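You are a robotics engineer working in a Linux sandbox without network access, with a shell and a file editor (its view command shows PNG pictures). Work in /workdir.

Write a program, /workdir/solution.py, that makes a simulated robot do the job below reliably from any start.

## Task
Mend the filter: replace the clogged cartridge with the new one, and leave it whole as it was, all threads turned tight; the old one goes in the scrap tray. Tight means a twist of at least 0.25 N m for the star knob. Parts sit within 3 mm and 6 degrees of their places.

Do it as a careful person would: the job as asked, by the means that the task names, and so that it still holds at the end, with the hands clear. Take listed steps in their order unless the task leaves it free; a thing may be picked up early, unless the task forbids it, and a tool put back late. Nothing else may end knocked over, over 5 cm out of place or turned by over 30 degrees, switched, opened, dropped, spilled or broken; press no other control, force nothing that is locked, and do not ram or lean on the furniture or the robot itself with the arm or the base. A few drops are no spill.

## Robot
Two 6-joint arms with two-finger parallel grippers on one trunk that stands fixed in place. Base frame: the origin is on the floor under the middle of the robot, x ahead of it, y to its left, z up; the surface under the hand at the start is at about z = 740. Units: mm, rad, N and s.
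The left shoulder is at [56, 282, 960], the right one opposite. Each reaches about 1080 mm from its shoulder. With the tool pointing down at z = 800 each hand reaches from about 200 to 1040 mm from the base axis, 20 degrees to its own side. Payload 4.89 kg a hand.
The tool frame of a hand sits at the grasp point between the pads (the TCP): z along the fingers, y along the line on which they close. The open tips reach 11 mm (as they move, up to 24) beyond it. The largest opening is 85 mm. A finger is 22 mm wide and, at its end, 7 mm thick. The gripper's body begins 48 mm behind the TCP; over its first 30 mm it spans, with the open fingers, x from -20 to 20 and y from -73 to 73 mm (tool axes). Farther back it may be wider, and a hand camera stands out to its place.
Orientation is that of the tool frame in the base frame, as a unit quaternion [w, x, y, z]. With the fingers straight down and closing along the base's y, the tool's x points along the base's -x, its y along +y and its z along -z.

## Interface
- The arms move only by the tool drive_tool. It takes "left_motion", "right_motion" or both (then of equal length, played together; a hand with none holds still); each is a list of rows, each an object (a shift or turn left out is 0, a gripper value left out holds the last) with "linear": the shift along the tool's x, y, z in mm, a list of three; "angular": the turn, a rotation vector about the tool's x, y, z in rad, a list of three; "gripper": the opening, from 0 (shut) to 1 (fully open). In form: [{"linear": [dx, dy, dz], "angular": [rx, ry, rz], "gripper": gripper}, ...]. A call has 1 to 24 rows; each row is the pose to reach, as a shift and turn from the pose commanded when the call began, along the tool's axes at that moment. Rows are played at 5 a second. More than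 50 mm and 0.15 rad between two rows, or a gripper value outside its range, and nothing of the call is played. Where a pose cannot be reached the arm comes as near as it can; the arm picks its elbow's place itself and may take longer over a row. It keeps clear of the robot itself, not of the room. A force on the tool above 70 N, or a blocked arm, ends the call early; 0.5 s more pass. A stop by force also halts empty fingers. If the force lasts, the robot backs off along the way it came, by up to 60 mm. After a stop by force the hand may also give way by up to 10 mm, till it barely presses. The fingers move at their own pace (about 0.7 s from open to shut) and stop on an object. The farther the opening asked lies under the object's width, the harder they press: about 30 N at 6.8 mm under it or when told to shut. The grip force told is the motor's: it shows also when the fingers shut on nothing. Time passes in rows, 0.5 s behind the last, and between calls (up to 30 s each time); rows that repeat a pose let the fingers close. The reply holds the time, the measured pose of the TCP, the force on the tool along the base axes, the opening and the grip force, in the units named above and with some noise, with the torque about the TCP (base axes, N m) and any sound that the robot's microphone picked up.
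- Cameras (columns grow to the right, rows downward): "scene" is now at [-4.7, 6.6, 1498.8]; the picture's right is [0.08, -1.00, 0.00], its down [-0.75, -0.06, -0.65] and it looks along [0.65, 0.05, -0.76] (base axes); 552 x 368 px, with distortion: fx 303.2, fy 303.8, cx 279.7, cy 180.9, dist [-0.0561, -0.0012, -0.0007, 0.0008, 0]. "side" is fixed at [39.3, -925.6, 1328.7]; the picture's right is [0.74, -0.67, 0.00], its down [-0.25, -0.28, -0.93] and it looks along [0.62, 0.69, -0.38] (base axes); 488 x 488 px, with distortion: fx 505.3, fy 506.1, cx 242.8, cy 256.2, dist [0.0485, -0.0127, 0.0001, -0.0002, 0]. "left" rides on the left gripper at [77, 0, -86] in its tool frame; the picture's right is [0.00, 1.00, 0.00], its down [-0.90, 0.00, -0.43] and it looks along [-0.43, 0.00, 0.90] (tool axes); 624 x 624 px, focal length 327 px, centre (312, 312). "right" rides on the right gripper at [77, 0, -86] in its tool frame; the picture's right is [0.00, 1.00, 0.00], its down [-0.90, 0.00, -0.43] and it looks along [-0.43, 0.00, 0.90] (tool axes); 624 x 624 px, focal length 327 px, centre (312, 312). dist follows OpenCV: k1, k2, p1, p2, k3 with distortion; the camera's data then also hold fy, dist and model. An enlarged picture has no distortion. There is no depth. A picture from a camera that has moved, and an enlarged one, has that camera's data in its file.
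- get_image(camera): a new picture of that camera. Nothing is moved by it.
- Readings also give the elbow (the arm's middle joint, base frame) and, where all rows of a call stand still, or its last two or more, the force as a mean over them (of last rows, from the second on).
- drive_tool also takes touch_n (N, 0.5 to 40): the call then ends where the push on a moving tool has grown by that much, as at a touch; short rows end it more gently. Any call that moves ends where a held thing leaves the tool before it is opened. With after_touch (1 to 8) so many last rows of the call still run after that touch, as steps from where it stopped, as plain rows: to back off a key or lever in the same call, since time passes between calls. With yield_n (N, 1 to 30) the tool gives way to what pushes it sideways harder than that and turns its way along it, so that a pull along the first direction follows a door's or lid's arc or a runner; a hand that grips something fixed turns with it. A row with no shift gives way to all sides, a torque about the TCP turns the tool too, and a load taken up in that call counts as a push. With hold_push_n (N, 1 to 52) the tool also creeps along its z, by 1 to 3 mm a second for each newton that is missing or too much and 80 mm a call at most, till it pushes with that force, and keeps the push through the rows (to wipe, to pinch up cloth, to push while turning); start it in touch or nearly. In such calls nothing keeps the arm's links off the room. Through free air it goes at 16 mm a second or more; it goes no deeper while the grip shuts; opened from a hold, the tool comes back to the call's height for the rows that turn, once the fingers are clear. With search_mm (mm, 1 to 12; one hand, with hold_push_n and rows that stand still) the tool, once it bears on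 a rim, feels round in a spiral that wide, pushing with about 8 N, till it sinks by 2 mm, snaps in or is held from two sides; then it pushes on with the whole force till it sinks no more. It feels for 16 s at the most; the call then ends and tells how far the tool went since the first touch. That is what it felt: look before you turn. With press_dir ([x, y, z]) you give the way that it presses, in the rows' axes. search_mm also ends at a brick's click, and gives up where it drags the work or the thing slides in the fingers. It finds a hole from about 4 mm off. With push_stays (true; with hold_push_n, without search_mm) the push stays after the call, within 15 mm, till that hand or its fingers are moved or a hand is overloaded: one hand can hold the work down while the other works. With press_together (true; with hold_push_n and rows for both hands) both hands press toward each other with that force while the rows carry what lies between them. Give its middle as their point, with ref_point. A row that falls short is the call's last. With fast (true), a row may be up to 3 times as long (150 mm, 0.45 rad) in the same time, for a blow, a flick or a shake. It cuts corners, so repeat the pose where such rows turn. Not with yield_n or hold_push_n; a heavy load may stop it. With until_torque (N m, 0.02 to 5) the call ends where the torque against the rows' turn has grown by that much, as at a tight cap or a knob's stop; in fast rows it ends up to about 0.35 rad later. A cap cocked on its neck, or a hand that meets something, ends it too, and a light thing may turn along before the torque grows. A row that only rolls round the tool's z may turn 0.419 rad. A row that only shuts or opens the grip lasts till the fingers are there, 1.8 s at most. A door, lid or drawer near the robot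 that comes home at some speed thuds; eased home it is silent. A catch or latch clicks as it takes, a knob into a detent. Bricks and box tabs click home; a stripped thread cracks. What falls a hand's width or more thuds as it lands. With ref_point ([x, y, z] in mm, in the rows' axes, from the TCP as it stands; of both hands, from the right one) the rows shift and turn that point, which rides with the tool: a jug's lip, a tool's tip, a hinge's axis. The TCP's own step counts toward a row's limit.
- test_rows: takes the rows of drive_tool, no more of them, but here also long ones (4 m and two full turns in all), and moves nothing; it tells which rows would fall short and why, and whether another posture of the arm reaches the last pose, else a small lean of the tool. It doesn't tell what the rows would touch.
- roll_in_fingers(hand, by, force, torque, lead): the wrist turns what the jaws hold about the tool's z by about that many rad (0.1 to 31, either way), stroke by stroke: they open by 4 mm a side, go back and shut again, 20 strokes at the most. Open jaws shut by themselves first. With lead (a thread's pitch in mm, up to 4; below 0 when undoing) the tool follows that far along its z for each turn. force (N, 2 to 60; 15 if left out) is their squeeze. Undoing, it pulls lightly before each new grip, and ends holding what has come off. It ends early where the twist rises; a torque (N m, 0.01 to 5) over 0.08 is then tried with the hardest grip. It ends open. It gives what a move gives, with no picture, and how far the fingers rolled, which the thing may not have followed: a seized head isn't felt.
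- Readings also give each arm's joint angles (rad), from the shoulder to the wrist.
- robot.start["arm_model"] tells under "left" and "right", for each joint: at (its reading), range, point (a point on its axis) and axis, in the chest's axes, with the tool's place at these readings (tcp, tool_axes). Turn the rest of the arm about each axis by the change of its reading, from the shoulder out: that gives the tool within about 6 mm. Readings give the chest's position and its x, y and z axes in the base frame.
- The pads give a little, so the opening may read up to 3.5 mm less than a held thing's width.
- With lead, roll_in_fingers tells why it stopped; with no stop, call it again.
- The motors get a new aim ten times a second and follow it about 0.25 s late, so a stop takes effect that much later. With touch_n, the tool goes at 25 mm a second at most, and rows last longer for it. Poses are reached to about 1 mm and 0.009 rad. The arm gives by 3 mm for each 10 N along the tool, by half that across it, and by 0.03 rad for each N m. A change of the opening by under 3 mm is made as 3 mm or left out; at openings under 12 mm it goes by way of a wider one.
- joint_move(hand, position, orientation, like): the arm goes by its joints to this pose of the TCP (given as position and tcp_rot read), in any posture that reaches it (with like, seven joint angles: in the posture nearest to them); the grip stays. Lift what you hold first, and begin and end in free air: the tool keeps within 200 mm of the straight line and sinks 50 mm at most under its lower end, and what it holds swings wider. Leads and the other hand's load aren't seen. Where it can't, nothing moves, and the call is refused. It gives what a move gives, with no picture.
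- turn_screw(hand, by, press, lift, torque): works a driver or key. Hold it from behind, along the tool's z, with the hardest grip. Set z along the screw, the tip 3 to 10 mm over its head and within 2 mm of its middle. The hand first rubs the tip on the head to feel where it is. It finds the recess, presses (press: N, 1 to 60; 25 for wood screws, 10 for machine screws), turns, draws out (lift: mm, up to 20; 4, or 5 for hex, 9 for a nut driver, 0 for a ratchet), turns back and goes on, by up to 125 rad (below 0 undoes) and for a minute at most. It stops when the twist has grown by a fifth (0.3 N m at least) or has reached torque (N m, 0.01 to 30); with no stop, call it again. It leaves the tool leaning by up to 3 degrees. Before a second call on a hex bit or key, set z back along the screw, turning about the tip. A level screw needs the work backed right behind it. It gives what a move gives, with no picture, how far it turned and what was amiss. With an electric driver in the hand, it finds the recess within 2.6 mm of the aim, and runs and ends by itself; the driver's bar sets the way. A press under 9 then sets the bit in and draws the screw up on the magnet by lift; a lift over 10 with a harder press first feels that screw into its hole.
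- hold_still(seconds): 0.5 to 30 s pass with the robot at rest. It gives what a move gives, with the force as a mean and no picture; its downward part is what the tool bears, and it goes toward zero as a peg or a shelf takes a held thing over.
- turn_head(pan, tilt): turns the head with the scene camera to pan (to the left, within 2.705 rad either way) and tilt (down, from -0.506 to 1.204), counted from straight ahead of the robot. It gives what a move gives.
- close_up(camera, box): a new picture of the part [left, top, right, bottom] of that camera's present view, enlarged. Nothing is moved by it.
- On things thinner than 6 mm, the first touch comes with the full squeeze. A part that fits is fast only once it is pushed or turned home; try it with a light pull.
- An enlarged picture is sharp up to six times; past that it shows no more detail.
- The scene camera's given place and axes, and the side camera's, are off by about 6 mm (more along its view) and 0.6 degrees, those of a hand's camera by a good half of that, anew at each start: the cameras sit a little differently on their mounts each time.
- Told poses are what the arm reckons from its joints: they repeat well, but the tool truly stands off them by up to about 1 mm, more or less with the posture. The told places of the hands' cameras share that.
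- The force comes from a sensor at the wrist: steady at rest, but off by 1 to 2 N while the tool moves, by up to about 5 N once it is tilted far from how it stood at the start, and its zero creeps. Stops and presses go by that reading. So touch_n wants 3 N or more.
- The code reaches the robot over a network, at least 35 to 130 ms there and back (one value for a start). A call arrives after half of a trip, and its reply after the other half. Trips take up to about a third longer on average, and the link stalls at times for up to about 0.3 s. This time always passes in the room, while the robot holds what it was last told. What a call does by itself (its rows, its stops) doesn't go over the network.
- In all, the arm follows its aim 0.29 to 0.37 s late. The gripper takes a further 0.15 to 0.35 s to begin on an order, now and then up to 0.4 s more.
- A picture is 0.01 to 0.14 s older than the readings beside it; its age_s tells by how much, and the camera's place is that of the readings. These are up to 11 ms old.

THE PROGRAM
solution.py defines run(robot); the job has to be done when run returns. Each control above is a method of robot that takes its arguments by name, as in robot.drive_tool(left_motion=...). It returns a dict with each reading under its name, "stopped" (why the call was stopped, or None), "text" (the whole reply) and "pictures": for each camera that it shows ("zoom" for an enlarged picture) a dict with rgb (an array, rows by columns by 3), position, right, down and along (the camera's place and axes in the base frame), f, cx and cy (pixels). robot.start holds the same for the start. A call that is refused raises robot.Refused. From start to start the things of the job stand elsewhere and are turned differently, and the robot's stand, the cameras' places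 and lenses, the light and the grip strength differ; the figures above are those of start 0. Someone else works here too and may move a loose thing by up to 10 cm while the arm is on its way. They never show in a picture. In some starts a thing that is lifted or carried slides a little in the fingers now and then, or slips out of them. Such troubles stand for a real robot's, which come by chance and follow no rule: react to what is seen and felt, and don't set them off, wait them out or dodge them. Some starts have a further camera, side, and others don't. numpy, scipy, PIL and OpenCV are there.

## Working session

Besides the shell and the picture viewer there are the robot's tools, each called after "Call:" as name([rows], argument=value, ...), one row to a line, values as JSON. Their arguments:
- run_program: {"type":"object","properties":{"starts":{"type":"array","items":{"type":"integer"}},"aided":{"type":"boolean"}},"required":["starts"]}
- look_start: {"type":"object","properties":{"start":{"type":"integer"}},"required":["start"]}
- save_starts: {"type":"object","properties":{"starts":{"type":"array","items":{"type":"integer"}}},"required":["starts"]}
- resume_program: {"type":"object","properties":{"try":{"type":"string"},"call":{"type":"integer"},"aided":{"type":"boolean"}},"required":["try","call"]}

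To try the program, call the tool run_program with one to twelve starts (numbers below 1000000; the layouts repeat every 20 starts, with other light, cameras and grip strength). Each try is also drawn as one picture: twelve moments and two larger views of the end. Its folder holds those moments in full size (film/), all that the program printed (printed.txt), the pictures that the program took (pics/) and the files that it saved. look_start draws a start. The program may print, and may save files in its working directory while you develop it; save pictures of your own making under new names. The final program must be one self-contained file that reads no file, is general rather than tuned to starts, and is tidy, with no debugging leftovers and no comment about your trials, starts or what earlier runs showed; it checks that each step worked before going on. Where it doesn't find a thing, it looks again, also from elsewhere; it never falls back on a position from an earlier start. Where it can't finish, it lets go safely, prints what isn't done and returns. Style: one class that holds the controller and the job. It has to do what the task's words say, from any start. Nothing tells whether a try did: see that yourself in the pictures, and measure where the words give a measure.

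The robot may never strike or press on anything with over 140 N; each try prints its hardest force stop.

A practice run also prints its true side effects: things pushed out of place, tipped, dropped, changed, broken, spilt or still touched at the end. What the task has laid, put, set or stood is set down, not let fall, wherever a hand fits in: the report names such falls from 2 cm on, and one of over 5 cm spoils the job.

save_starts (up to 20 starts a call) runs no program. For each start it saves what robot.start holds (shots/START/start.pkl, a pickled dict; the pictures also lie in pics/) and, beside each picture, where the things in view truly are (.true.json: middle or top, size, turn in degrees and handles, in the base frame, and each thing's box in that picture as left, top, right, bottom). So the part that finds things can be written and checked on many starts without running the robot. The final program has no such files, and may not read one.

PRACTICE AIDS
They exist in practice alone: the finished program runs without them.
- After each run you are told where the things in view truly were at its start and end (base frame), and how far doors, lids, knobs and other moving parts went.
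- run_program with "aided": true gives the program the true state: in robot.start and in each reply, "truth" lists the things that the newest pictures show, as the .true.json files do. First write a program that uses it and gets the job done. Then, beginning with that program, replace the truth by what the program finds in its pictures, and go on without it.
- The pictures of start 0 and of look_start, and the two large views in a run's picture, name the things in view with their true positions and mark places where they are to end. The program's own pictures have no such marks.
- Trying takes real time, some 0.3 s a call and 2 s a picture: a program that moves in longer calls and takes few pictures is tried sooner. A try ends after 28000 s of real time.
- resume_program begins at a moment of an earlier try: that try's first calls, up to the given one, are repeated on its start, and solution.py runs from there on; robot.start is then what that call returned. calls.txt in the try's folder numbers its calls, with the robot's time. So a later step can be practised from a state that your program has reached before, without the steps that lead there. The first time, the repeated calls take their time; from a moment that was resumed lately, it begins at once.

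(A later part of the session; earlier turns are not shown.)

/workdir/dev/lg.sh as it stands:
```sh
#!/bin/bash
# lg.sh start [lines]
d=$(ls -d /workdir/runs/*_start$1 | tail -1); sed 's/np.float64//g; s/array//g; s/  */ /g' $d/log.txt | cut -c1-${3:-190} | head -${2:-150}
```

```bash
cd /workdir/dev; ./lg.sh 0 900 330 | grep -A22 'bring new cartridge' | head -24 | cut -c1-330; for k in 1 3 4 6 8 10 11 13 14 19; do echo "== $k"; ./lg.sh $k 900 150 | grep -E 'FAIL|SHORT|NONE|work_free|feel' | grep -v 'slipped'| head -12; done
```

```text
bring new cartridge rod t 555.9 n 191 left
 plan new cartridge rod -> left [ 508.16 -191.26 792.99 -0.76 0.45] 62.0 rod cpu 2.0
 fit new cartridge 1 OK edges 0.75 fill 0.96 [ 510.08 -193.07 771.51] lean 0.003 err [1.08 0.93 2.51] tilt 0 n 194 cpu 0.1
 put_on_rod new cartridge t 570.9 n 197 left
 DROP new cartridge [ 508.63 -169.54 815.37 0.48 -0.9 ]
 FAIL put_on_rod the new cartridge slipped out of the jaws n 204
 recover t 587.4 n 204 left
bring new cartridge rod t 587.4 n 204 left
 take_stock t 587.4 n 204 left
 fit scrap tray 1 OK edges 0.80 fill 0.81 [721.62 230.24 756.98] lean 0.007 err [1.62 0.24 1.98] tilt 0 n 207 cpu 0.0
 fit star knob 1 OK edges 0.82 fill 0.95 [532.75 -54.47 755.42] lean 0.004 err [0.75 0.53 2.42] tilt 0 n 210 cpu 0.1
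 fit sealing collar 1 OK edges 0.85 fill 1.00 [564. 71.61 746.9 ] lean 0.007 err [1. 0.61 2.9 ] tilt 0 n 213 cpu 0.1
 fit filter bowl 1 OK edges 0.67 fill 1.00 [548.27 200.49 795.59] lean 0.002 err [1.27 0.49 2.59] tilt 0 n 215 cpu 0.1
 fit spacer sleeve 1 OK edges 0.84 fill 0.94 [ 615.5 -110.94 753.01] lean 0.001 err [0.5 1.06 4.01] tilt 180 n 218 cpu 0.1
 fit swarf magnet 1 OK edges 0.80 fill 1.00 [593.03 17.85 749.25] lean 0.003 err [0.03 0.85 3.25] tilt 0 n 221 cpu 0.1
 fit clogged cartridge 1 OK edges 0.82 fill 0.97 [721.75 229.69 775.52] lean 0.003 err [0.75 0.69 2.52] tilt 0 n 223 cpu 0.1
 find new cartridge t 617.1 n 223 left
 views_of [ 508. -216. 770.79] 0.0 t 621.8 n 225 left
 fit new cartridge 3 OK edges 0.64 fill 0.87 [ 514.16 -218.93 763.74] lean 1.572 err [1.16 0.07 0.74] tilt 90 n 231 cpu 4.1
 plan new cartridge rod -> left [ 532.06 -211.15 771.45 -2.73 0.6 ] 62.0 bench cpu 0.1
 fit new cartridge 1 OK edges 0.75 fill 0.81 [ 515.22 -218.13 765.42] lean 1.570 err [2.22 0.87 2.42] tilt 90 n 235 cpu 0.1
 set_down new cartridge bench t 649.5 n 238 left
 fit new cartridge 1 OK edges 0.84 fill 0.97 [ 514.12 -218.68 885.08] lean 1.580 err [2.12 0.32 2.08] tilt 90 n 240 cpu 0.1
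 SHORT the arm fell short left [ 532.02 -210.45 891.08 -2.73 0.6 ] -> [ 569.46 -213.48 910.5 0.47 -0.98] at [ 553.8 -211.4 930.3 -0.78 -0.36] joints [0.742, 1.227, 0.0, 0.113, 0.983, 1.581, -0.037] top 952.5685921212826 ['left hand out of reach, approached as far as the arm can: row 1 (row 1: joint 3 at its end (1 is at the shou
== 1
 fit star knob 1 NONE edges 0.22 fill 0.00 [645.02 49.23 752.75] lean 0.009 err [ 25.02 -44.77 -2.25] tilt 52 n 109 cpu 0.1
 fit star knob 1 NONE edges 0.19 fill 0.13 [646.11 57.7 754.1 ] lean 0.007 err [ 26.11 -36.3 -0.9 ] tilt 52 n 112 cpu 0.1
== 3
 fit star knob 1 NONE edges 0.26 fill 0.94 [616.55 -66.03 757.56] lean 1.558 err [ 7.55 0.97 -1.44] tilt 90 n 102 cpu 0.1
 fit spacer sleeve 1 NONE edges 0.32 fill 0.64 [628.05 85.76 751.6 ] lean 0.008 err [ 17.05 -57.24 2.6 ] tilt 0 n 204 cpu 0.1
 fit spacer sleeve 1 NONE edges 0.34 fill 0.74 [627.88 87.29 751.46] lean 0.001 err [ 16.88 -55.71 2.46] tilt 0 n 207 cpu 0.1
 fit filter bowl 1 NONE edges 0.18 fill 0.00 [ 723.94 -134.87 793.73] lean 0.004 err [ 20.94 -62.87 0.73] tilt 0 n 270 cpu 0.1
 fit filter bowl 1 NONE edges 0.23 fill 0.18 [ 724.21 -136.27 793.57] lean 0.003 err [ 21.21 -64.27 0.57] tilt 0 n 272 cpu 0.1
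== 4
 fit star knob 1 NONE edges 0.30 fill 0.07 [483.99 -9.27 754.72] lean 0.007 err [-33.01 3.73 -0.28] tilt 53 n 118 cpu 0.1
 fit star knob 1 NONE edges 0.26 fill 0.07 [484.3 -8.43 753.53] lean 0.006 err [-32.7 4.57 -1.47] tilt 53 n 121 cpu 0.1
 fit filter bowl 3 NONE edges 0.23 fill 0.03 [383.1 31.26 890.73] lean 2.637 err [138.1 51.26 120.73] tilt 90 n 143 cpu 5.3
 fit filter bowl 3 NONE edges 0.23 fill 0.00 [666.29 37.78 778.32] lean 2.144 err [421.29 57.78 8.32] tilt 90 n 157 cpu 4.9
 fit filter bowl 3 NONE edges 0.23 fill 0.05 [673.96 356.23 911.49] lean 1.640 err [428.96 376.23 141.49] tilt 90 n 164 cpu 5.2
 fit filter bowl 3 NONE edges 0.21 fill 0.35 [828.66 677.72 766.4 ] lean 1.541 err [583.66 697.72 -3.6 ] tilt 90 n 197 cpu 5.4
 fit filter bowl 3 NONE edges 0.16 fill 0.29 [ 446.84 -641.42 798.03] lean 3.110 err [ 201.84 -621.42 28.03] tilt 90 n 205 cpu 6.9
 fit filter bowl 3 NONE edges 0.16 fill 0.13 [344.96 -55.91 836.07] lean 2.379 err [ 99.96 -35.91 66.07] tilt 90 n 214 cpu 6.8
 fit filter bowl 1 NONE edges 0.42 fill 0.72 [243.97 -21.16 889.1 ] lean 1.597 err [-0.03 -0.16 2.1 ] tilt 93 n 227 cpu 0.1
 fit filter bowl 1 NONE edges 0.39 fill 0.71 [244.19 -17.48 886.47] lean 1.589 err [ 0.19 2.52 -0.53] tilt 93 n 228 cpu 1.0
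 work_free clogged cartridge t 1084.2 n 412 left
 fit new cartridge 1 NONE edges 0.23 fill 0.00 [ 527.01 -138.15 770.48] lean 0.004 err [ 3.01 63.85 1.48] tilt 0 n 462 cpu 0.1
== 6
 feel_for_hole t 763.5 n 277 right
 fit filter bowl 1 NONE edges 0.13 fill 0.06 [ 562.3 -251.69 794.17] lean 0.003 err [ 1.3 -58.69 1.17] tilt 0 n 285 cpu 0.1
== 8
== 10
 fit clogged cartridge 1 NONE edges 0.77 fill 0.53 [630.13 206.24 883.56] lean 1.569 err [-0.87 -0.76 0.56] tilt 90 n 266 cpu 0.1
 fit clogged cartridge 1 NONE edges 0.73 fill 0.53 [630.33 206.94 883.06] lean 1.557 err [-0.67 -0.06 0.06] tilt 90 n 267 cpu 1.1
 FAIL bring the jaws did not close on the swarf magnet n 353
== 11
 fit filter bowl 1 NONE edges 0.14 fill 0.25 [548.73 134.26 793.83] lean 0.003 err [-80.27 3.26 0.83] tilt 0 n 148 cpu 0.0
 fit filter bowl 1 NONE edges 0.10 fill 0.05 [549.01 134.04 793.84] lean 0.001 err [-79.99 3.04 0.84] tilt 0 n 150 cpu 0.1
== 13
 fit star knob 1 NONE edges 0.11 fill 0.00 [597.79 -7.67 754.14] lean 0.002 err [ 50.79 -24.67 -4.86] tilt 90 n 177 cpu 0.1
 fit star knob 1 NONE edges 0.11 fill 0.00 [597.07 -7.76 754.57] lean 0.001 err [ 50.07 -24.76 -4.43] tilt 90 n 180 cpu 0.1
== 14
== 19
 fit spacer sleeve 1 NONE edges 0.16 fill 0.00 [ 615.35 -229.24 752.56] lean 1.587 err [ 88.35 -45.24 1.56] tilt 90 n 169 cpu 0.1
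```

```bash
cd /workdir/dev && wc -l main.py && sed -n 1,420p main.py
```

```text
1288 main.py
"""Mends the oil filter: strips it, swaps the cartridge, builds it up again and tightens the star knob.

Lengths are in mm, angles in rad. A pose is a 4 x 4 matrix; a part's frame has its origin in the middle
of its foot and z along its axis. A stance is a hand's (x, y, z, yaw, tilt), with the jaws closing level.
"""

from collections import deque
from functools import lru_cache
from itertools import product
from types import SimpleNamespace as Record

import cv2
import numpy as np
from scipy.spatial.transform import Rotation

TABLE = 740.0        # nominal height of the bench
ROD_TIP = 171.0      # height of the filter's rod over the bench
TRAY_FLOOR = 4.0     # height of the tray's floor
LOOSE = 106.0        # height of the tallest loose part
TALL = 290.0         # height assumed for whatever else covers the mat
PITCH = 1.25         # of the knob's thread
TORQUE = 0.5         # N m, asked of the knob
CELL = 4.0           # of the bench map
SIDES = {'right': -1, 'left': 1}
TILTS = (0.0, 0.3, -0.3, 0.45, -0.45, 0.6, -0.6, 0.7, -0.8, -0.95, -1.1)
UP = np.array([0.0, 0.0, 1.0])
RAISE = np.array([0.0, 0.0, 1.0, 0.0, 0.0])
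ANGLES = np.linspace(0, 2 * np.pi, 192, endpoint=False)
SPINS = (0.0, 0.35, -0.35)   # first guesses for the turn of the knob's six lobes
CELLS = np.stack(np.meshgrid(np.arange(100, 1400, CELL), np.arange(-1000, 1000, CELL), indexing='ij'), -1)

# Colour ranges relative to the mat: log(red / green), log(blue / green) and log brightness.
COLOURS = {
    'mat': ((-0.30, -0.10, -1.3), (0.15, 0.12, 0.5)),
    'pale': ((0.15, -0.20, -0.9), (0.45, 0.15, 2.0)),
    'dark': ((0.15, -0.30, -1.3), (0.50, 0.20, 0.15)),
    'black': ((-0.20, -0.60, -5.0), (1.00, 0.20, -1.3)),
    'blue': ((-1.20, 0.18, -2.0), (0.20, 1.00, 1.0)),
    'red': ((0.90, -0.70, -2.5), (3.00, 0.30, 1.0)),
    'copper': ((0.45, -0.80, -2.5), (1.20, -0.15, 1.0)),
    'yellow': ((0.30, -2.00, -2.0), (0.85, -0.30, 1.0)),
}


# Geometry

def turn(vector):
    return Rotation.from_rotvec(vector).as_matrix()


def frame(position=(0, 0, 0), axes=np.eye(3)):
    pose = np.eye(4)
    pose[:3, :3], pose[:3, 3] = axes, position
    return pose


def carry(pose, points):
    return np.asarray(points, float) @ pose[:3, :3].T + pose[:3, 3]


def difference(start, end):
    """Shift and rotation vector from one pose to another, along the first one's axes."""
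    step = np.linalg.inv(start) @ end
    return np.append(step[:3, 3], Rotation.from_matrix(step[:3, :3]).as_rotvec())


def apart(one, other):
    return np.linalg.norm(np.subtract(one[:2], other[:2]))


def unit(vectors):
    return vectors / (np.linalg.norm(vectors, axis=-1, keepdims=True) + 1e-9)


def wrap(angle):
    return (angle + np.pi) % (2 * np.pi) - np.pi


def lean(pose):
    return np.arccos(np.clip(pose[2, 2], -1, 1))


def heading(pose):
    return np.arctan2(-pose[0, 1], pose[1, 1])


def orient(yaw, tilt):
    """Tool axes: straight down at no tilt, pointing ahead along the yaw at a positive one."""
    return turn(UP * yaw) @ turn([0, -tilt, 0]) @ np.diag([-1.0, 1.0, -1.0])


def tool_pose(stance):
    return frame(stance[:3], orient(*stance[3:]))


def tilt_of(tool):
    return np.arctan2(-tool[2, 0], -tool[2, 2])


def upright_tilt(grasp):
    """The tilt at which a part that is held like this stands upright."""
    return tilt_of(np.linalg.inv(grasp))


def circle(rays):
    """Unit vectors all round each ray."""
    rays = unit(rays)[..., None, :]
    across = unit(np.cross(rays, (1.0, 0.0, 0.0)))
    return np.cos(ANGLES[::8, None]) * across + np.sin(ANGLES[::8, None]) * np.cross(rays, across)


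def gaps(points, prisms):
    """Level distance of points from prisms, given as (x, y, half x, half y, yaw, rounding, top)."""
    x, y = points[..., :1] - prisms[:, 0], points[..., 1:2] - prisms[:, 1]
    cos, sin = np.cos(prisms[:, 4]), np.sin(prisms[:, 4])
    return np.hypot(np.maximum(abs(cos * x + sin * y) - prisms[:, 2], 0),
                    np.maximum(abs(cos * y - sin * x) - prisms[:, 3], 0)) - prisms[:, 5]


def on_map(layer, points):
    cells = np.clip(np.rint((points[:, :2] - CELLS[0, 0]) / CELL).astype(int), 0, np.subtract(layer.shape, 1))
    return layer[tuple(cells.T)]


# The hand

def finger_reach(opening):
    """How far the fingertips stand beyond the TCP."""
    return np.sqrt(57.15 ** 2 - (opening / 2 - 5) ** 2) - 32.95


@lru_cache(maxsize=None)
def hand_blocks(opening):
    """Clouds of points that fill the fingers, the palm, the camera, the plug and the wrist, in the tool frame."""
    half, tip = opening / 2, finger_reach(opening)
    fingers = [(11, half + 8, tip - 10, tip), (11, half + 14, tip - 38, tip - 10), (18, 45 + opening / 3, -48, tip - 38)]
    boxes = [((-x, x), (side * half, side * y), (back, front)) for x, y, back, front in fingers for side in (-1, 1)]
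    boxes += [((-19, 19), (-73, 73), (-80, -48)), ((62, 110), (-18, 18), (-125, -76)), ((38, 62), (-8, 8), (-140, -100)),
              ((-57, -30), (-17, 17), (-124, -78)), ((-38, 38), (-45, 45), (-200, -90))]
    return [np.array(list(product(*(np.linspace(a, b, int(abs(b - a) / 10) + 2) for a, b in box)))) for box in boxes]


def hand_points(stance, opening):
    return carry(tool_pose(stance), np.vstack(hand_blocks(round(opening))))


# Shapes: stacks of rings about an axis

def star(spin=0.0):
    return 17.9 + 2.5 * np.cos(6 * (ANGLES - spin))


def slab(half_x, half_y, corner=0.0):
    """Radii of a rectangle with rounded corners."""
    cos, sin, x, y = abs(np.cos(ANGLES)), abs(np.sin(ANGLES)), half_x - corner, half_y - corner
    sharp = 1 / np.maximum(cos / half_x, sin / half_y)
    rounded = x * cos + y * sin + np.sqrt(np.maximum(corner ** 2 - (x * sin - y * cos) ** 2, 0))
    return np.where((sharp * cos > x) & (sharp * sin > y), rounded, sharp)


def solid(profile, marks=(), bore=0.0):
    """A shape from its (radius, height) profile; marks are further rings that show as edges."""
    radii = np.array([np.broadcast_to(r, ANGLES.shape) for r, _ in [*profile, *marks]], float)
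    heights = np.array([z for _, z in [*profile, *marks]], float)
    rings = np.stack([radii * np.cos(ANGLES), radii * np.sin(ANGLES), 0 * radii + heights[:, None]], -1)
    count, height = len(profile), profile[-1][1]
    levels = np.arange(0.125, height, 0.25)
    walls = np.stack([np.interp(levels, heights[:count], r) for r in radii[:count].T], 1)
    return Record(rings=rings, count=count, height=height, walls=walls, bore=bore,
                  radius=radii.max(), middle=UP * height / 2, size=np.hypot(radii.max(), height / 2))


def bored(profile, chamfer=1.5):
    height = profile[-1][1]
    hole = [(4.5 + chamfer, 0), (4.5, chamfer), (4.5, height - chamfer), (4.5 + chamfer, height)]
    return solid(profile, hole, 4.6 + chamfer)


def washer(radius, height, chamfer=1.5):
    return bored([(radius - 0.5, 0), (radius, 0.5), (radius, height - 0.5), (radius - 0.5, height)], chamfer)


BASE = [(slab(42, 62), 0), (slab(42, 62), 6.5), (slab(37, 37), 6.5), (slab(37, 37), 43), (35, 43), (35, 49.5)]
BOWL = [(30, 0), (30, 90), (26, 94), (14, 94), (14, 106)]
CARTRIDGE = bored([(23, 0), (23, 4.5), (22.3, 4.5), (22.3, 53.5), (23, 53.5), (23, 58)])
KNOB = solid([(8.5, 0), (8.5, 13.5), (star(), 13.5), (star(), 26)])
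TRAY = solid([(slab(60, 75, 9), 0), (slab(60, 75, 9), 30)], [(slab(57.5, 72.5, 6.5), 30)])


def whole_filter(spin):
    """The filter as it stands; without the knob's head if its spin isn't known."""
    head = [] if spin is None else [(star(spin), 171.5), (star(spin), 184)]
    return solid(BASE + [(30, 49.5)] + [(r, z + 44) for r, z in BOWL[1:]]
                 + [(13, 150), (13, 158), (8.5, 158), (8.5, 171.5)] + head)


def thing(name, shape, colours, seat=0, band=(0, 0), grip=0, two_way=False):
    """Seat: height of its foot in the filter. Band, grip: where the jaws may hold it, and where best."""
    return Record(name=name, shape=shape, colours=colours, seat=seat, band=band, grip=grip, two_way=two_way,
                  width=2 * shape.radius, pose=None, last_seen=None, fell=False)


def middle(part):
    return carry(part.pose, part.shape.middle)


def posed(item, pose):
    """A copy of a thing or a view at another pose."""
    return Record(**{**vars(item), 'pose': pose})


def flipped(part, pose):
    return pose @ frame(UP * part.shape.height, turn([np.pi, 0, 0]))


def lowest(shape, pose):
    return carry(pose, shape.rings)[..., 2].min()


def resting_tilts(part, upright):
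    """Tilts of the hand at which a part may be let go: upright, within its tipping angle, or on its side."""
    tipping = np.arctan2(part.shape.walls[0].min(), 0.6 * part.shape.height)
    tilts = upright - np.sign(upright) * np.array([0, 0.35 * tipping, 0.7 * tipping, np.pi / 2])
    return [tilt for tilt in tilts if -1.15 < tilt < 1.05]


def within(shape, points):
    radius = np.hypot(points[..., 0], points[..., 1])
    level = np.floor(points[..., 2] * 4).astype(int)
    sector = np.rint(np.arctan2(points[..., 1], points[..., 0]) / ANGLES[1]).astype(int)
    wall = shape.walls[np.clip(level, 0, len(shape.walls) - 1), sector % len(ANGLES)]
    return (level >= 0) & (level < len(shape.walls)) & (radius < 0.985 * wall - 0.1) & (radius >= shape.bore)


def skin(shape, grow=0.0):
    """Points on a shape's wall, grown or shrunk, about its middle."""
    levels = np.linspace(0, len(shape.walls) - 1, 5).astype(int)
    angles, radii = ANGLES[::16], shape.walls[levels, ::16] + grow
    heights = np.linspace(-1, 1, 5)[:, None] * (shape.height / 2 + grow) + 0 * radii
    return np.stack([radii * np.cos(angles), radii * np.sin(angles), heights], -1).reshape(-1, 3)


def discs(part):
    """Round prisms that cover a part."""
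    shape, slope = part.shape, np.sin(lean(part.pose))
    between = np.arange(0, len(shape.walls), 32) if slope > 0.1 else []
    slices = [(np.hypot(*ring[:, :2].T).max(), ring[0, 2]) for ring in shape.rings[:shape.count]]
    slices += [(shape.walls[level].max(), level / 4) for level in between]
    centres = carry(part.pose, [UP * z for _, z in slices])
    return [(x, y, 0, 0, 0, r, z + r * slope) for (x, y, z), (r, _) in zip(centres, slices)]


def outline(shape, eye):
    """Points and directions of the edges and the silhouette that an eye in the shape's frame can see."""
    rings, wall = shape.rings, shape.rings[:shape.count]
    forward = np.roll(rings, -1, 1) - rings
    points, lines = [rings[:, ::4].reshape(-1, 3)], [(forward + np.roll(forward, 1, 1))[:, ::4].reshape(-1, 3)]
    rise = np.diff(wall, axis=0)
    facing = np.sum(np.cross(forward[:shape.count - 1], rise) * (eye - wall[:-1]), -1) > 0
    for ring, sector in zip(*np.nonzero(facing != np.roll(facing, 1, 1))):
        count = int(abs(rise[ring, sector, 2]) / min(0.12 * shape.radius, 4.0))
        points.append(wall[ring, sector] + np.outer((np.arange(count) + 0.5) / max(count, 1), rise[ring, sector]))
        lines.append(np.tile(rise[ring, sector], (count, 1)))
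    points, lines = np.vstack(points), np.vstack(lines)
    rays = unit(eye - points)
    hidden = within(shape, points[:, None] + rays[:, None] * np.geomspace(0.6, 200, 36)[:, None]).any(1)
    return points[~hidden], unit(lines[~hidden])


# Pictures

def tones(rgb):
    red, green, blue = cv2.split(np.log(cv2.GaussianBlur(rgb.astype(np.float32), (0, 0), 1.0) + 6))
    return cv2.merge([red - green, blue - green, (red + green + blue) / 3])


def mat_tone(rgb):
    tone = tones(rgb).reshape(-1, 3)
    teal = (tone[:, 0] < -0.12) & (tone[:, 1] - tone[:, 0] > 0.05) & (tone[:, 2] > 3.5)
    return np.median(tone[teal], 0) if teal.any() else np.float32([-0.3, 0.0, 4.8])


def coloured(view, names):
    return np.max([cv2.inRange(view.tone, *COLOURS[name]) for name in names], 0).astype(np.float32) / 255


def project(view, points):
    local = (points - view.pose[:3, 3]) @ view.pose[:3, :3]
    return view.centre + view.focal * local[..., :2] / np.maximum(local[..., 2:], 1.0)


def sample(image, pixels, outside=0.0):
    grid = np.clip(pixels, -9, 9999).reshape(len(pixels), -1, 2).astype(np.float32) - 0.5
    values = cv2.remap(image, grid, None, cv2.INTER_LINEAR, borderValue=[outside] * 4)
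    return values.reshape(pixels.shape[:-1] + image.shape[2:])


def edge_map(view, blur):
    """Where a picture has edges, spread by so many pixels."""
    image = cv2.GaussianBlur(view.log, (0, 0), 1.2)
    steep = sum(np.sum(cv2.Sobel(image, -1, *order, scale=0.25) ** 2, -1) for order in ((1, 0), (0, 1)))
    return cv2.GaussianBlur(steep / (steep + 0.15 ** 2), (0, 0), blur)


def blot(mask, pixels, border):
    """Clears the convex hull of some pixels out of a mask."""
    hull = cv2.convexHull(np.clip(pixels, -3000, 3000).reshape(-1, 2).astype(np.int32))
    cv2.fillConvexPoly(mask, hull, 0)
    cv2.polylines(mask, [hull], True, 0, 2 * border)


def match_edges(shape, pose, view, reach):
    """For each visible edge point: across which way the picture's edge lies, how far off, and how clear it is."""
    eye, axes = view.pose[:3, 3], view.pose[:3, :3]
    points, lines = outline(shape, carry(np.linalg.inv(pose), eye))
    points, lines = carry(pose, points), lines @ pose[:3, :3].T
    pixels = project(view, points)
    along = unit(project(view, points + 0.1 * lines) - pixels)
    normal = along[:, ::-1] * [-1, 1]
    depth = (points - eye) @ axes[:, 2]
    span = max(reach * view.focal / max(np.median(depth), 40.0), 1.6)
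    blur = max(0.7, 2 ** np.round(np.log2(span / 8)))
    if blur not in view.blurred:
        view.blurred[blur] = cv2.GaussianBlur(view.log, (0, 0), blur)
    steps = np.linspace(-1.3, 1.3, 27) * span
    spots, image = pixels[:, None] + normal[:, None] * steps[:, None], view.blurred[blur]
    change = [np.linalg.norm(sample(image, spots + way, np.nan) - sample(image, spots - way, np.nan), axis=-1)
              for way in max(blur, 1.0) * np.array([normal, along])[:, :, None]]
    seen = np.isfinite(change[0] + change[1]).all(1) & (depth > 20)
    across, lengthwise = np.nan_to_num(change)
    strength = across ** 2 / (across ** 2 + 4 * lengthwise ** 2 + 0.06 ** 2)
    peak = (across[:, 1:-1] >= across[:, :-2]) & (across[:, 1:-1] > across[:, 2:])
    merit = peak * strength[:, 1:-1] * np.exp(-1.5 * (steps[1:-1] / span) ** 2)
    best, rows = merit.argmax(1), np.arange(len(points))
    low, top, high = (across[rows, best + i] for i in range(3))
    fraction = np.clip((high - low) / (4 * top - 2 * low - 2 * high + 1e-9), -0.5, 0.5)
    offset = (steps[best + 1] + fraction * (steps[1] - steps[0])) * depth / view.focal
    slope = np.column_stack([normal, -np.sum(normal * (pixels - view.centre), 1) / view.focal]) @ axes.T
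    return points, slope, offset, merit[rows, best] * seen


def fit(shape, pose, views, spread, reach=6.0, basis=np.eye(3), camera_spread=(1e-6,) * 6, rounds=10):
    """Refines a pose on the pictures' edges; the spreads tell how far it, and the camera on its mount, may be off.

    Returns the pose, the share of its edges that the pictures bear out, and the camera's correction.
    """
    anchor = frame(carry(pose, shape.middle), basis)
    state, stiffness = np.zeros(12), np.diag(np.append(spread, camera_spread) ** -2.0)
    now, mount = pose, np.eye(4)
    for width in np.geomspace(reach, 0.4, rounds).clip(0.6):
        matrix, vector, merits = stiffness.copy(), -stiffness @ state, []
        for view in views:
            camera = view.pose @ mount
            points, slope, offset, merit = match_edges(shape, now, posed(view, camera), width)
            rows = np.hstack([slope @ basis, np.cross(points - carry(now, shape.middle), slope) @ basis,
                              -slope @ camera[:3, :3], -np.cross(points - camera[:3, 3], slope) @ camera[:3, :3]])
            weight = merit ** 2 * 100 / len(merit) / (width / 4) ** 2
            matrix += rows.T @ (rows * weight[:, None])
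            vector += rows.T @ (offset * weight)
            merits.append(merit.mean())
        state += np.linalg.solve(matrix, vector)
        now = anchor @ frame(state[:3], turn(state[3:6])) @ np.linalg.inv(anchor) @ pose
        mount = frame(state[6:9], turn(state[9:]))
    return now, np.mean(merits), mount


def fit_filter(pose, views):
    """Fits the whole filter and the camera's place: first for the knob's spin, then at length."""
    options = {'spread': (6, 6, 0.7, 0.002, 0.002, 0.2), 'reach': 9.0, 'camera_spread': (4, 4, 4, 0.007, 0.007, 0.007)}
    rough, _, mount = fit(whole_filter(None), pose, views, **options)
    knob, moved = rough @ frame(UP * 158), [posed(view, view.pose @ mount) for view in views]
    knob = max((fit(KNOB, knob @ frame(axes=turn(UP * spin)), moved, (2, 2, 2, 0.002, 0.002, 0.3), 4.0) for spin in SPINS),
               key=lambda result: result[1])[0]
    return fit(whole_filter(heading(knob) - heading(rough)), pose, views, rounds=30, **options)


def cover(view, mask, points, middles):
    """For each middle, the share of the points about it that fall on a mask."""
    return sample(mask, project(view, middles[:, None] + points)).mean(1)


def best_fit(part, poses, views, spread, reach=6.0, basis=np.eye(3), floor=0.0):
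    """The best of the fits from some first guesses, or None if its edges and colours don't tell of the part."""
    masks = [coloured(view, part.colours) for view in views]

    def ranked(guesses, width, rounds):
        fits = []
        for guess in guesses:
            pose, edges, _ = fit(part.shape, guess, views, spread, width, basis, rounds=rounds)
            inner, centre = skin(part.shape, -2.0) @ pose[:3, :3].T, carry(pose, [part.shape.middle])
            fill = np.mean([cover(view, mask, inner, centre) for view, mask in zip(views, masks)])
            fits.append(Record(pose=pose, score=edges * min(1.0, fill / 0.75) ** 2 * (lowest(part.shape, pose) > floor)))
        return sorted(fits, key=lambda result: -result.score)

    if part.shape is KNOB:
        poses = [pose @ frame(axes=turn(UP * spin)) for pose in poses for spin in SPINS]
    for keep, width, rounds in ((16, reach, 5), (6, reach, 10)):
        if len(poses) > keep:
            poses = [result.pose for result in ranked(poses, width, rounds)[:keep]]
    best = ranked(poses, reach, 10)[0]
    return best.pose if best.score > 0.4 else None


def peaks(scores, points, count, distance):
    """Indices of the highest scores that lie some distance apart."""
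    scores, found = scores.copy(), []
    while len(found) < count and len(scores) and scores.max() > 0:
        found.append(scores.argmax())
        scores[np.linalg.norm(points - points[found[-1]], axis=1) < distance] = 0
    return found


class FilterMender:
    """The controller and the job. A step that fails raises RuntimeError, and is then tried afresh."""

    def __init__(self, robot):
        self.robot = robot
        self.readings = dict(robot.start)
        self.hand = 'right'
        self.held, self.grasp = None, None
```

```bash
cd /workdir/dev && sed -n 420,860p main.py
```

```text
        self.held, self.grasp = None, None
        self.aim = {hand: self.tool(hand) for hand in SIDES}
        self.shoulder = {hand: np.add(robot.start['chest position'], robot.start['arm_model'][hand]['point'][0])
                         for hand in SIDES}
        self.first = {camera: robot.start['pictures'][camera] for camera in ('scene', *SIDES)}
        self.tint = {camera: mat_tone(picture['rgb']) for camera, picture in self.first.items()}
        self.mount = {camera: np.eye(4) for camera in self.first}
        self.overviews = deque((self.view(hand, self.first[hand]) for hand in SIDES), maxlen=6)
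        self.lens = {view.camera: np.linalg.inv(self.tool(view.camera)) @ view.told for view in self.overviews}
        self.bases = {}
        self.table = TABLE
        self.knob = thing('star knob', KNOB, ('dark', 'black'), 158, (14, 26), 22)
        self.collar = thing('sealing collar', washer(13, 8, 1.2), ('copper',), 150, (0.5, 7.5), 4, True)
        self.bowl = thing('filter bowl', bored(BOWL), ('blue',), 44, (2, 90), 78)
        self.sleeve = thing('spacer sleeve', washer(11, 19), ('pale',), 114, (0.5, 18.5), 9, True)
        self.magnet = thing('swarf magnet', washer(19, 12), ('dark', 'black'), 102, (0.5, 11.5), 6, True)
        self.old = thing('clogged cartridge', CARTRIDGE, ('pale', 'dark', 'black', 'copper'), 44, (0, 58), 44, True)
        self.new = thing('new cartridge', CARTRIDGE, ('pale', 'yellow'), 44, (0, 58), 44, True)
        self.tray = thing('scrap tray', TRAY, ('red',))
        self.stack = [self.knob, self.collar, self.bowl, self.sleeve, self.magnet]
        self.parts = [*self.stack, self.old, self.new]
        self.tight, self.in_doubt = False, False
        self.spoiled_spots = []
        self.balked = {hand: [] for hand in SIDES}
        self.safe = np.zeros(CELLS.shape[:2], bool)
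        self.chart(self.overviews)

    # The job

    def mend(self):
        steps = [('find the filter, the tray and the new cartridge', self.survey, ())]
        steps += [(f'take off the {part.name}', self.bring, (part, 'bench')) for part in self.stack]
        steps += [('put the clogged cartridge in the scrap tray', self.bring, (self.old, 'tray'))]
        steps += [(f'fit the {part.name}', self.bring, (part, 'rod')) for part in [self.new, *reversed(self.stack)]]
        try:
            while steps:
                self.persist(steps[0][1], *steps[0][2])
                steps.pop(0)
            print('The filter is mended.')
        except (RuntimeError, LookupError) as trouble:
            print(f'Stopped: {trouble}. Not done: ' + '; '.join(step[0] for step in steps) + '.')
        finally:
            self.withdraw()

    def persist(self, step, *arguments, tries=7):
        for left in reversed(range(tries)):
            try:
                return step(*arguments)
            except RuntimeError:
                self.in_doubt = True
                self.recover()
                if self.held or not left:
                    raise

    def survey(self):
        """Measures the filter with each hand, which also calibrates its camera, and finds the loose things."""
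        self.use(self.hand)
        base = self.base() if self.bases else self.locate_filter()
        for hand in sorted(SIDES, key=lambda hand: hand != self.hand):
            if hand not in self.bases:
                self.use(hand)
                self.measure_filter(base)
        self.find(self.tray)
        self.find(self.new)

    def bring(self, part, where):
        """Takes a part to the bench, the tray or the rod; by way of the bench if it needs another grip."""
        if self.in_doubt:
            self.take_stock()
        for _ in range(5):
            if part.pose is None:
                self.find(part)
            if self.is_at(part, where) and (where == 'bench' or not part.fell):
                return
            part.fell = False
            goal = self.pick(part, where)
            if goal == 'rod':
                self.put_on_rod(part)
            else:
                self.set_down(part, goal)
            if not self.look(part):
                self.lose(part)
        raise RuntimeError(f'the {part.name} does not come to rest in its place')

    def take_stock(self):
        """After a mishap: sees whether the loose things are where they were left, and finds those that aren't."""
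        things, options = [self.tray, *self.parts], [(0, 0.3), (1.0, 0.3), (-1.0, 0.3), (0, 0.6), (0, 0.0)]
        for item in things:
            if item.pose is not None and not self.on_rod(item):
                self.use_for(middle(item))
                if not any(self.look(item) for _ in self.visit(middle(item), (20, 0, 80 + item.shape.size), options, 2)):
                    self.lose(item)
        for item in things:
            if item.pose is None:
                self.find(item)
        self.in_doubt = False

    def is_at(self, part, where):
        if where == 'tray':
            if self.in_tray(middle(part)) and not self.look(self.tray):
                self.find(self.tray)
            return self.in_tray(middle(part)) and middle(part)[2] < self.table + 38
        if lean(part.pose) > 0.08:
            return False
        if where == 'rod':
            return np.linalg.norm(part.pose[:3, 3] - self.seat(part)) < 3 and (part is not self.knob or self.tight)
        return part.pose[2, 3] < self.table + 3 and not self.in_tray(middle(part))

    def recover(self):
        """Frees the hand after a failed step: what it still holds is set down on the bench."""
        for _ in range(4):
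            try:
                if not self.held:
                    return self.clear()
                self.draw_off_rod()
                return self.set_down(self.held, 'bench')
            except RuntimeError:
                continue

    def withdraw(self):
        self.recover()
        try:
            if self.held:
                self.shift(UP * (self.table - self.stance()[2]), 2.0, touch_n=5)
                self.let_go()
            self.park()
        except RuntimeError as trouble:
            print(f'The hand is not clear: {trouble}.')

    # Picking and placing

    def pick(self, part, where):
        """Takes a part up; returns where this grip can bring it."""
        plan = self.approach(part, where)
        if self.shift(UP * (plan.stance[2] - self.stance()[2]), 5.0, touch_n=8):
            self.balked[self.hand].append(plan.stance)
            raise RuntimeError(f'the fingers met something at the {part.name}')
        self.grasp = np.linalg.inv(self.tool()) @ part.pose
        self.grasp[1, 3] -= carry(self.grasp, part.shape.middle)[1]
        if part is self.knob and self.on_rod(part) and lean(part.pose) < 0.1:
            self.unscrew()
        else:
            self.open_to(part.width - 9)
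        if abs(self.reading('gripper_width') - part.width) > 4.5:
            self.open_to(plan.opening)
            self.lose(part)
            raise RuntimeError(f'the jaws did not close on the {part.name}')
        self.held = part
        self.draw_off_rod()
        return plan.goal

    def approach(self, part, where):
        """Brings the open hand over a grip on a part, and sees from there that the part is still in its place."""
        for _ in range(8):
            if part.pose is None:
                self.find(part)
            plan = self.plan(part, where)
            if plan is None:
                self.work_free(part)
                continue
            self.use(plan.hand)
            self.open_to(plan.opening)
            planned = part.pose
            self.travel(plan.stance + RAISE * max(45.0, self.rise(plan.stance, plan.opening, 20.0, 20.0)))
            if not self.look(part):
                self.lose(part)
                continue
            moved = middle(part) - carry(planned, part.shape.middle)
            if np.linalg.norm(moved) < 3.0:
                self.shift((plan.stance[:3] + moved - self.tool()[:3, 3]) * [1, 1, 0])
                if part.pose[:3, 2] @ planned[:3, 2] < 0:
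                    part.pose = flipped(part, part.pose)
                return plan
        raise RuntimeError(f'the {part.name} cannot be taken up')

    def work_free(self, part):
        """Presses lightly on a part that is hemmed in, and rolls or slides it toward more room."""
        rim, prisms = carry(part.pose, part.shape.rings).reshape(-1, 3), self.obstacles(0.0, part)
        top = rim[rim[:, 2] > rim[:, 2].max() - 1].mean(0)
        ways = ANGLES[::24]
        if lean(part.pose) > 0.1:
            ways = np.arctan2(part.pose[1, 2], part.pose[0, 2]) + np.array([-1, 1]) * np.pi / 2
        ends = top[:2] + 20 * np.column_stack([np.cos(ways), np.sin(ways)])
        best = np.argmax(self.space(ends, prisms) - 0.3 * np.linalg.norm(ends - self.base()[:2, 3] + (150, 0), axis=1))
        way = np.append(unit(ends[best] - top[:2]), 0)
        hands = sorted(SIDES, key=lambda hand: hand != self.hand)
        for back, hand, yaw in product((7, 0, -5), hands, sorted(wrap(ways[best] + np.array([0, np.pi])), key=abs)):
            stance = np.append(top - back * way + UP * finger_reach(0), (yaw, 0.0))
            stroke = way * 2 * (back + 10)
            if not self.on_rod(part) and all(self.clears(hand, stance + np.append(step, (0, 0)), 0, prisms, 45.0)
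                                             for step in (0 * stroke, stroke)):
                break
        else:
            self.lose(part)
            raise RuntimeError(f'no hand can get at the {part.name}')
        self.use(hand)
        self.open_to(0)
        self.travel(stance + RAISE * 25)
        if self.shift(-UP * 42, 2.0, touch_n=3):
            self.shift(stroke, 2.0, hold_push_n=4)
        self.clear()
        self.lose(part)

    def draw_off_rod(self):
        needed = self.table + ROD_TIP + 10 - self.foot()[2]
        if apart(self.foot(), self.seat(self.held)) < 15 and needed > 0:
            self.move(UP * needed, 12.0)

    def set_down(self, part, where):
        """Lowers the held part by touch, as nearly upright as the hand allows, and lets go once it rests."""
        self.clear(LOOSE - 11)
        doubt = 0.0 if self.measure_grasp() else part.shape.height
        options = ((self.placing(self.hand, part, self.grasp, where, tilt, self.stance()[3], slack), slack)
                   for slacks in ((0, 4), (15,)) for tilt in resting_tilts(part, upright_tilt(self.grasp)) for slack in slacks)
        stance, slack = next((option for option in options if option[0] is not None), (None, 0))
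        if stance is None:
            raise RuntimeError(f'there is no room to set the {part.name} down')
        self.travel(stance + RAISE * (LOOSE + 14))
        for height, step, force in ((15 + doubt, 10.0, 8), (-25, 2.0, 4), (-25, 2.0, 8)):
            touched = self.shift(UP * min(0.0, stance[2] + height - self.stance()[2]), step, touch_n=force)
            if self.stance()[2] < stance[2] + 2:
                break
        if not touched or self.stance()[2] > stance[2] + 8 + slack + doubt:
            self.spoiled_spots.append((*stance[:2], 0, 0, 0, 10, self.table))
            if where == 'tray':
                self.lose(self.tray)
            raise RuntimeError(f'the {part.name} did not meet the {where} at its height')
        self.let_go()
        if lean(part.pose) < 0.6:
            part.pose[:3, :3] = turn(UP * heading(part.pose))
        part.pose[2, 3] += lowest(part.shape, tool_pose(stance) @ self.grasp) - lowest(part.shape, part.pose)

    def measure_grasp(self):
        """Measures how the held part lies in the jaws, where it may have slid and swung; False if it isn't made out."""
        part, tool = self.held, self.tool()
        expected, basis = tool @ self.grasp, turn(UP * heading(tool))
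        pivot = frame(carry(tool, UP * (finger_reach(part.width) - 8)), basis)
        near = [frame(UP * -slide) @ expected for slide in (0, 4)]
        far = [pivot @ frame(axes=turn([0, swing, 0])) @ np.linalg.inv(pivot) @ frame(UP * -slide) @ expected
               for slide in (0, 6, 12, 18, 25) for swing in np.linspace(-0.9, 0.9, 7)]
        for guesses, border, spread in ((near, 8, (2, 0.4, 2, 0.01, 0.04, 0.5)), (far, 45, (5, 1, 5, 0.05, 0.15, 0.5))):
            view = self.close_up(carry(expected, part.shape.middle), part.shape.size + border)
            pose = best_fit(part, guesses, [view], spread, 5.0 + border / 15, basis)
            if pose is not None:
                self.grasp = np.linalg.inv(tool) @ pose
                return True
        return False

    def put_on_rod(self, part):
        """Lines the held part up over the rod by sight, and slides it down by touch."""
        stance = self.placing(self.hand, part, self.grasp, 'rod', upright_tilt(self.grasp), self.stance()[3], 4)
        if stance is None:
            raise RuntimeError(f'the {part.name} cannot be brought over the rod')
        tip, seat = self.table + ROD_TIP, self.seat(part)
        self.travel(stance + RAISE * (tip + 14 - seat[2]))
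        self.line_up(part, tip + 6)
        if part is self.knob:
            return self.screw_on()
        if self.lower_foot(tip - 14, 2.0, 12):
            self.feel_for_hole()
        if self.lower_foot(seat[2] + 8, 5.0, 15):
            self.feel_for_hole()
            self.lower_foot(seat[2] + 8, 3.0, 20)
        for force in (8, 16):
            self.lower_foot(seat[2] - 18, 2.0, force)
            if self.foot()[2] < seat[2] + 2.5:
                break
        if self.foot()[2] > seat[2] + 5:
            raise RuntimeError(f'the {part.name} sticks on the rod')
        self.let_go()
        part.pose = frame(seat)

    def line_up(self, part, height):
        """Brings the held part upright over the rod with its foot at this height."""
        goal = np.append(self.seat(part)[:2], height)
        for _ in range(4):
            before = self.foot()
            if not self.measure_grasp() or np.linalg.norm(self.foot() - before) > 9:
                raise RuntimeError(f'the {part.name} has shifted in the jaws')
            pose = self.tool() @ self.grasp
            if apart(carry(pose, part.shape.middle), goal) < 0.7 and abs(pose[2, 3] - height) < 2 and lean(pose) < 0.02:
                return
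            stance = self.stance()
            stance[4] += upright_tilt(self.grasp) - tilt_of(self.tool())
            self.follow([stance])
            self.move(goal + part.shape.middle - carry(self.tool() @ self.grasp, part.shape.middle), 5.0)

    def foot(self):
        return (self.tool() @ self.grasp)[:3, 3]

    def lower_foot(self, height, step, force):
        drop = self.foot()[2] - height
        return drop > 0 and self.shift(-UP * drop, step, touch_n=force)

    def feel_for_hole(self):
        down = self.tool()[:3, :3].T @ -UP
        self.drive([np.zeros(6)] * 3, hold_push_n=10, search_mm=4, press_dir=down.tolist())
        self.aim[self.hand] = self.tool()
        self.check_hold()

    def let_go(self):
        part, self.held = self.held, None
        part.pose = self.tool() @ self.grasp
        self.open_to(part.width + 16)
        self.clear()

    def lose(self, part):
        if part.pose is not None:
            part.last_seen, part.pose = middle(part), None

    # The star knob

    def unscrew(self):
        self.tight = False
        for _ in range(6):
            self.roll(by=-31, lead=-PITCH)
            if self.reading('grasp_force') > 3:
                return
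        self.lose(self.knob)
        raise RuntimeError('the star knob does not come off')

    def screw_on(self):
        """Starts the knob on its thread with one long turn under a light push, then rolls it home."""
        knob, seat, tip = self.knob, self.seat(self.knob), self.table + ROD_TIP
        self.lower_foot(tip - 22, 2.0, 8)
        if self.foot()[2] > tip - 1.5:
            self.feel_for_hole()
        start = self.stance()
        end = self.arm(self.hand, start).bearing - 2.5
        turns = np.linspace(0, end - start[3], int((start[3] - end) / 0.13) + 2)[1:]
        for some in np.array_split(turns, len(turns) // 22 + 1):
            height = self.stance()[2]
            self.follow([[*(seat + turn(UP * angle) @ (start[:3] - seat))[:2], height, start[3] + angle, start[4]]
                         for angle in some], hold_push_n=4)
        knob.pose, self.held = self.tool() @ self.grasp, None
        self.open_to(knob.width + 16)
        self.follow([[*seat[:2], knob.pose[2, 3] + knob.grip + 8, end, 0.0]])
        for _ in range(6):
            stop = self.roll(by=31, lead=PITCH, torque=TORQUE)
            if stop:
                break
        self.open_to(knob.width + 16)
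        knob.pose = frame(seat)
        self.clear()
        self.tight = 'rose to the torque' in (stop or '')
        if not self.tight:
            self.lose(knob)
            raise RuntimeError('the star knob does not come tight')

    def roll(self, **options):
        stop = self.call('roll_in_fingers', hand=self.hand, force=20, **options)['stopped']
        self.aim[self.hand] = self.tool()
        return stop

    # Planning

    def seat(self, part):
        return np.append(self.bases[self.hand][:2, 3], self.table + part.seat)

    def on_rod(self, part):
        return bool(self.bases) and apart(middle(part), self.base()[:3, 3]) < 8

    def in_tray(self, point):
        return self.tray.pose is not None and np.all(abs(carry(np.linalg.inv(self.tray.pose), point)[:2]) < (55, 70))

    def base(self):
        return self.bases.get(self.hand, next(iter(self.bases.values())))

    def obstacles(self, slack=0.0, target=None):
        """Prisms over all that is known to stand on the bench; those apart from the work are grown by the slack."""
        prisms = [(0, 0, 0, 0, 0, 0, self.table)]
        if self.bases:
            x, y, yaw = *self.base()[:2, 3], heading(self.base())
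            prisms += [(x, y, a, b, yaw, slack, self.table + top) for a, b, top in ((42, 62, 11), (37, 37, 50), (12, 63, 37))]
            prisms += [(x, y, 0, 0, 0, 4, self.table + ROD_TIP)]
        if self.tray.pose is not None:
            walls = [(x, 0, 2, 75) for x in (-58, 58)] + [(0, y, 60, 2) for y in (-73, 73)]
            prisms += [(*carry(self.tray.pose, (x, y, 0))[:2], a, b, heading(self.tray.pose), slack, self.table + top)
                       for x, y, a, b, top in [(*wall, 30) for wall in walls] + [(0, 0, 58, 73, TRAY_FLOOR)]]
        for part in self.parts:
            if part.pose is not None and part is not self.held and part is not target:
                grow = 0.0 if self.on_rod(part) else slack
                prisms += [(*disc[:5], disc[5] + grow, disc[6]) for disc in discs(part)]
        return np.array(prisms, float)

    def rise(self, stance, opening, margin, gap, prisms=None, hand=None, floor=0.0):
        """How far a stance must go up for the hand and its load to pass, by the gap, over all within the margin."""
        points = [hand_points(stance, opening), self.arm(hand or self.hand, stance).points]
        if self.held and prisms is None:
            shape = self.held.shape
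            load = np.vstack([skin(shape), skin(shape, -2) * [0.3, 0.3, 1]]) + shape.middle
            points.append(carry(tool_pose(stance) @ self.grasp, load))
        points, prisms = np.vstack(points), self.obstacles() if prisms is None else prisms
        prisms = prisms[gaps(points.mean(0), prisms) < 400]
        tops = np.where(gaps(points, prisms) < margin, prisms[:, 6], 0).max(1, initial=self.table + floor)
        tops[on_map(self.room, points) < 4 + margin / 3] = self.table + TALL
        return np.max(tops + gap - points[:, 2])

    def arm(self, hand, stance):
        """Which way the arm points at a stance, how far it is stretched, and points about its wrist joints."""
        side, shoulder, fingers = SIDES[hand], self.shoulder[hand], orient(*stance[3:])[:, 2]
        wrist = stance[:3] - 242 * fingers
        x, y = (wrist - shoulder)[:2]
        bearing = np.arctan2(y, x) + side * np.arcsin(134 / max(np.hypot(x, y), 134))
        across = np.array([-np.sin(bearing), np.cos(bearing), 0])
        ahead = np.cross(fingers, across)
        joint = wrist - 100 * ahead / np.linalg.norm(ahead)
        forearm = joint + side * 134 * across
        ball = 45.0 * np.array(list(product((-1, 0, 1), (-1, 0, 1), (-1, 0)))) * [1, 1, 1.3]
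        stretch = np.linalg.norm(forearm - shoulder)
        reaches = (300 < stretch < 806 and abs(stance[3] - bearing) < 2.65 and joint[0] > 170 and side * bearing > -0.8
                   and all(np.linalg.norm((stance - balked) * [1, 1, 0.2, 120, 200]) > 50 for balked in self.balked[hand]))
        points = np.vstack([centre + ball for centre in (wrist, joint, forearm)])
        return Record(bearing=bearing, stretch=stretch, reaches=reaches, points=points)

    def clears(self, hand, stance, opening, prisms, lift):
        """Whether the hand is free and within reach at a stance, and up to a lift over it."""
        return (all(self.arm(hand, stance + RAISE * height).reaches for height in (0, lift))
                and self.rise(stance, opening, 3.0, 1.2, prisms, hand) <= 0)

    def plan(self, part, where):
        """The easiest grip that takes a part from where it is to its goal, or else to the bench; None if there is none."""
        if where == 'tray' and self.tray.pose is None:
            self.find(self.tray)
        grips, standing = sorted(self.grips(part), key=lambda grip: grip.cost), lean(part.pose) < 0.1
        goals = [where, 'bench'] if standing and where != 'bench' else ['bench']
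        for goal, (slack, play) in product(goals, ((8.0, 16), (0.0, 10))):
            prisms, opening = self.obstacles(slack, part), min(part.width + play + (part is self.bowl) * slack, 85)
            threaded = part is self.knob and standing and (goal == 'rod' or self.on_rod(part))
            for grip in grips:
                stance = None if threaded and grip.stance[4] else self.seat_grip(grip, opening, prisms)
                if stance is None:
                    continue
                grasp = np.linalg.inv(tool_pose(stance)) @ grip.part.pose
                if self.placing(grip.hand, part, grasp, goal, grip.end, stance[3]) is not None:
                    part.pose = grip.part.pose
                    return Record(hand=grip.hand, stance=stance, opening=opening, goal=goal)
        return None

    def grips(self, part):
        """Yields the ways to take a part across its axis, each with the tilt at which it would end, and a cost."""
```

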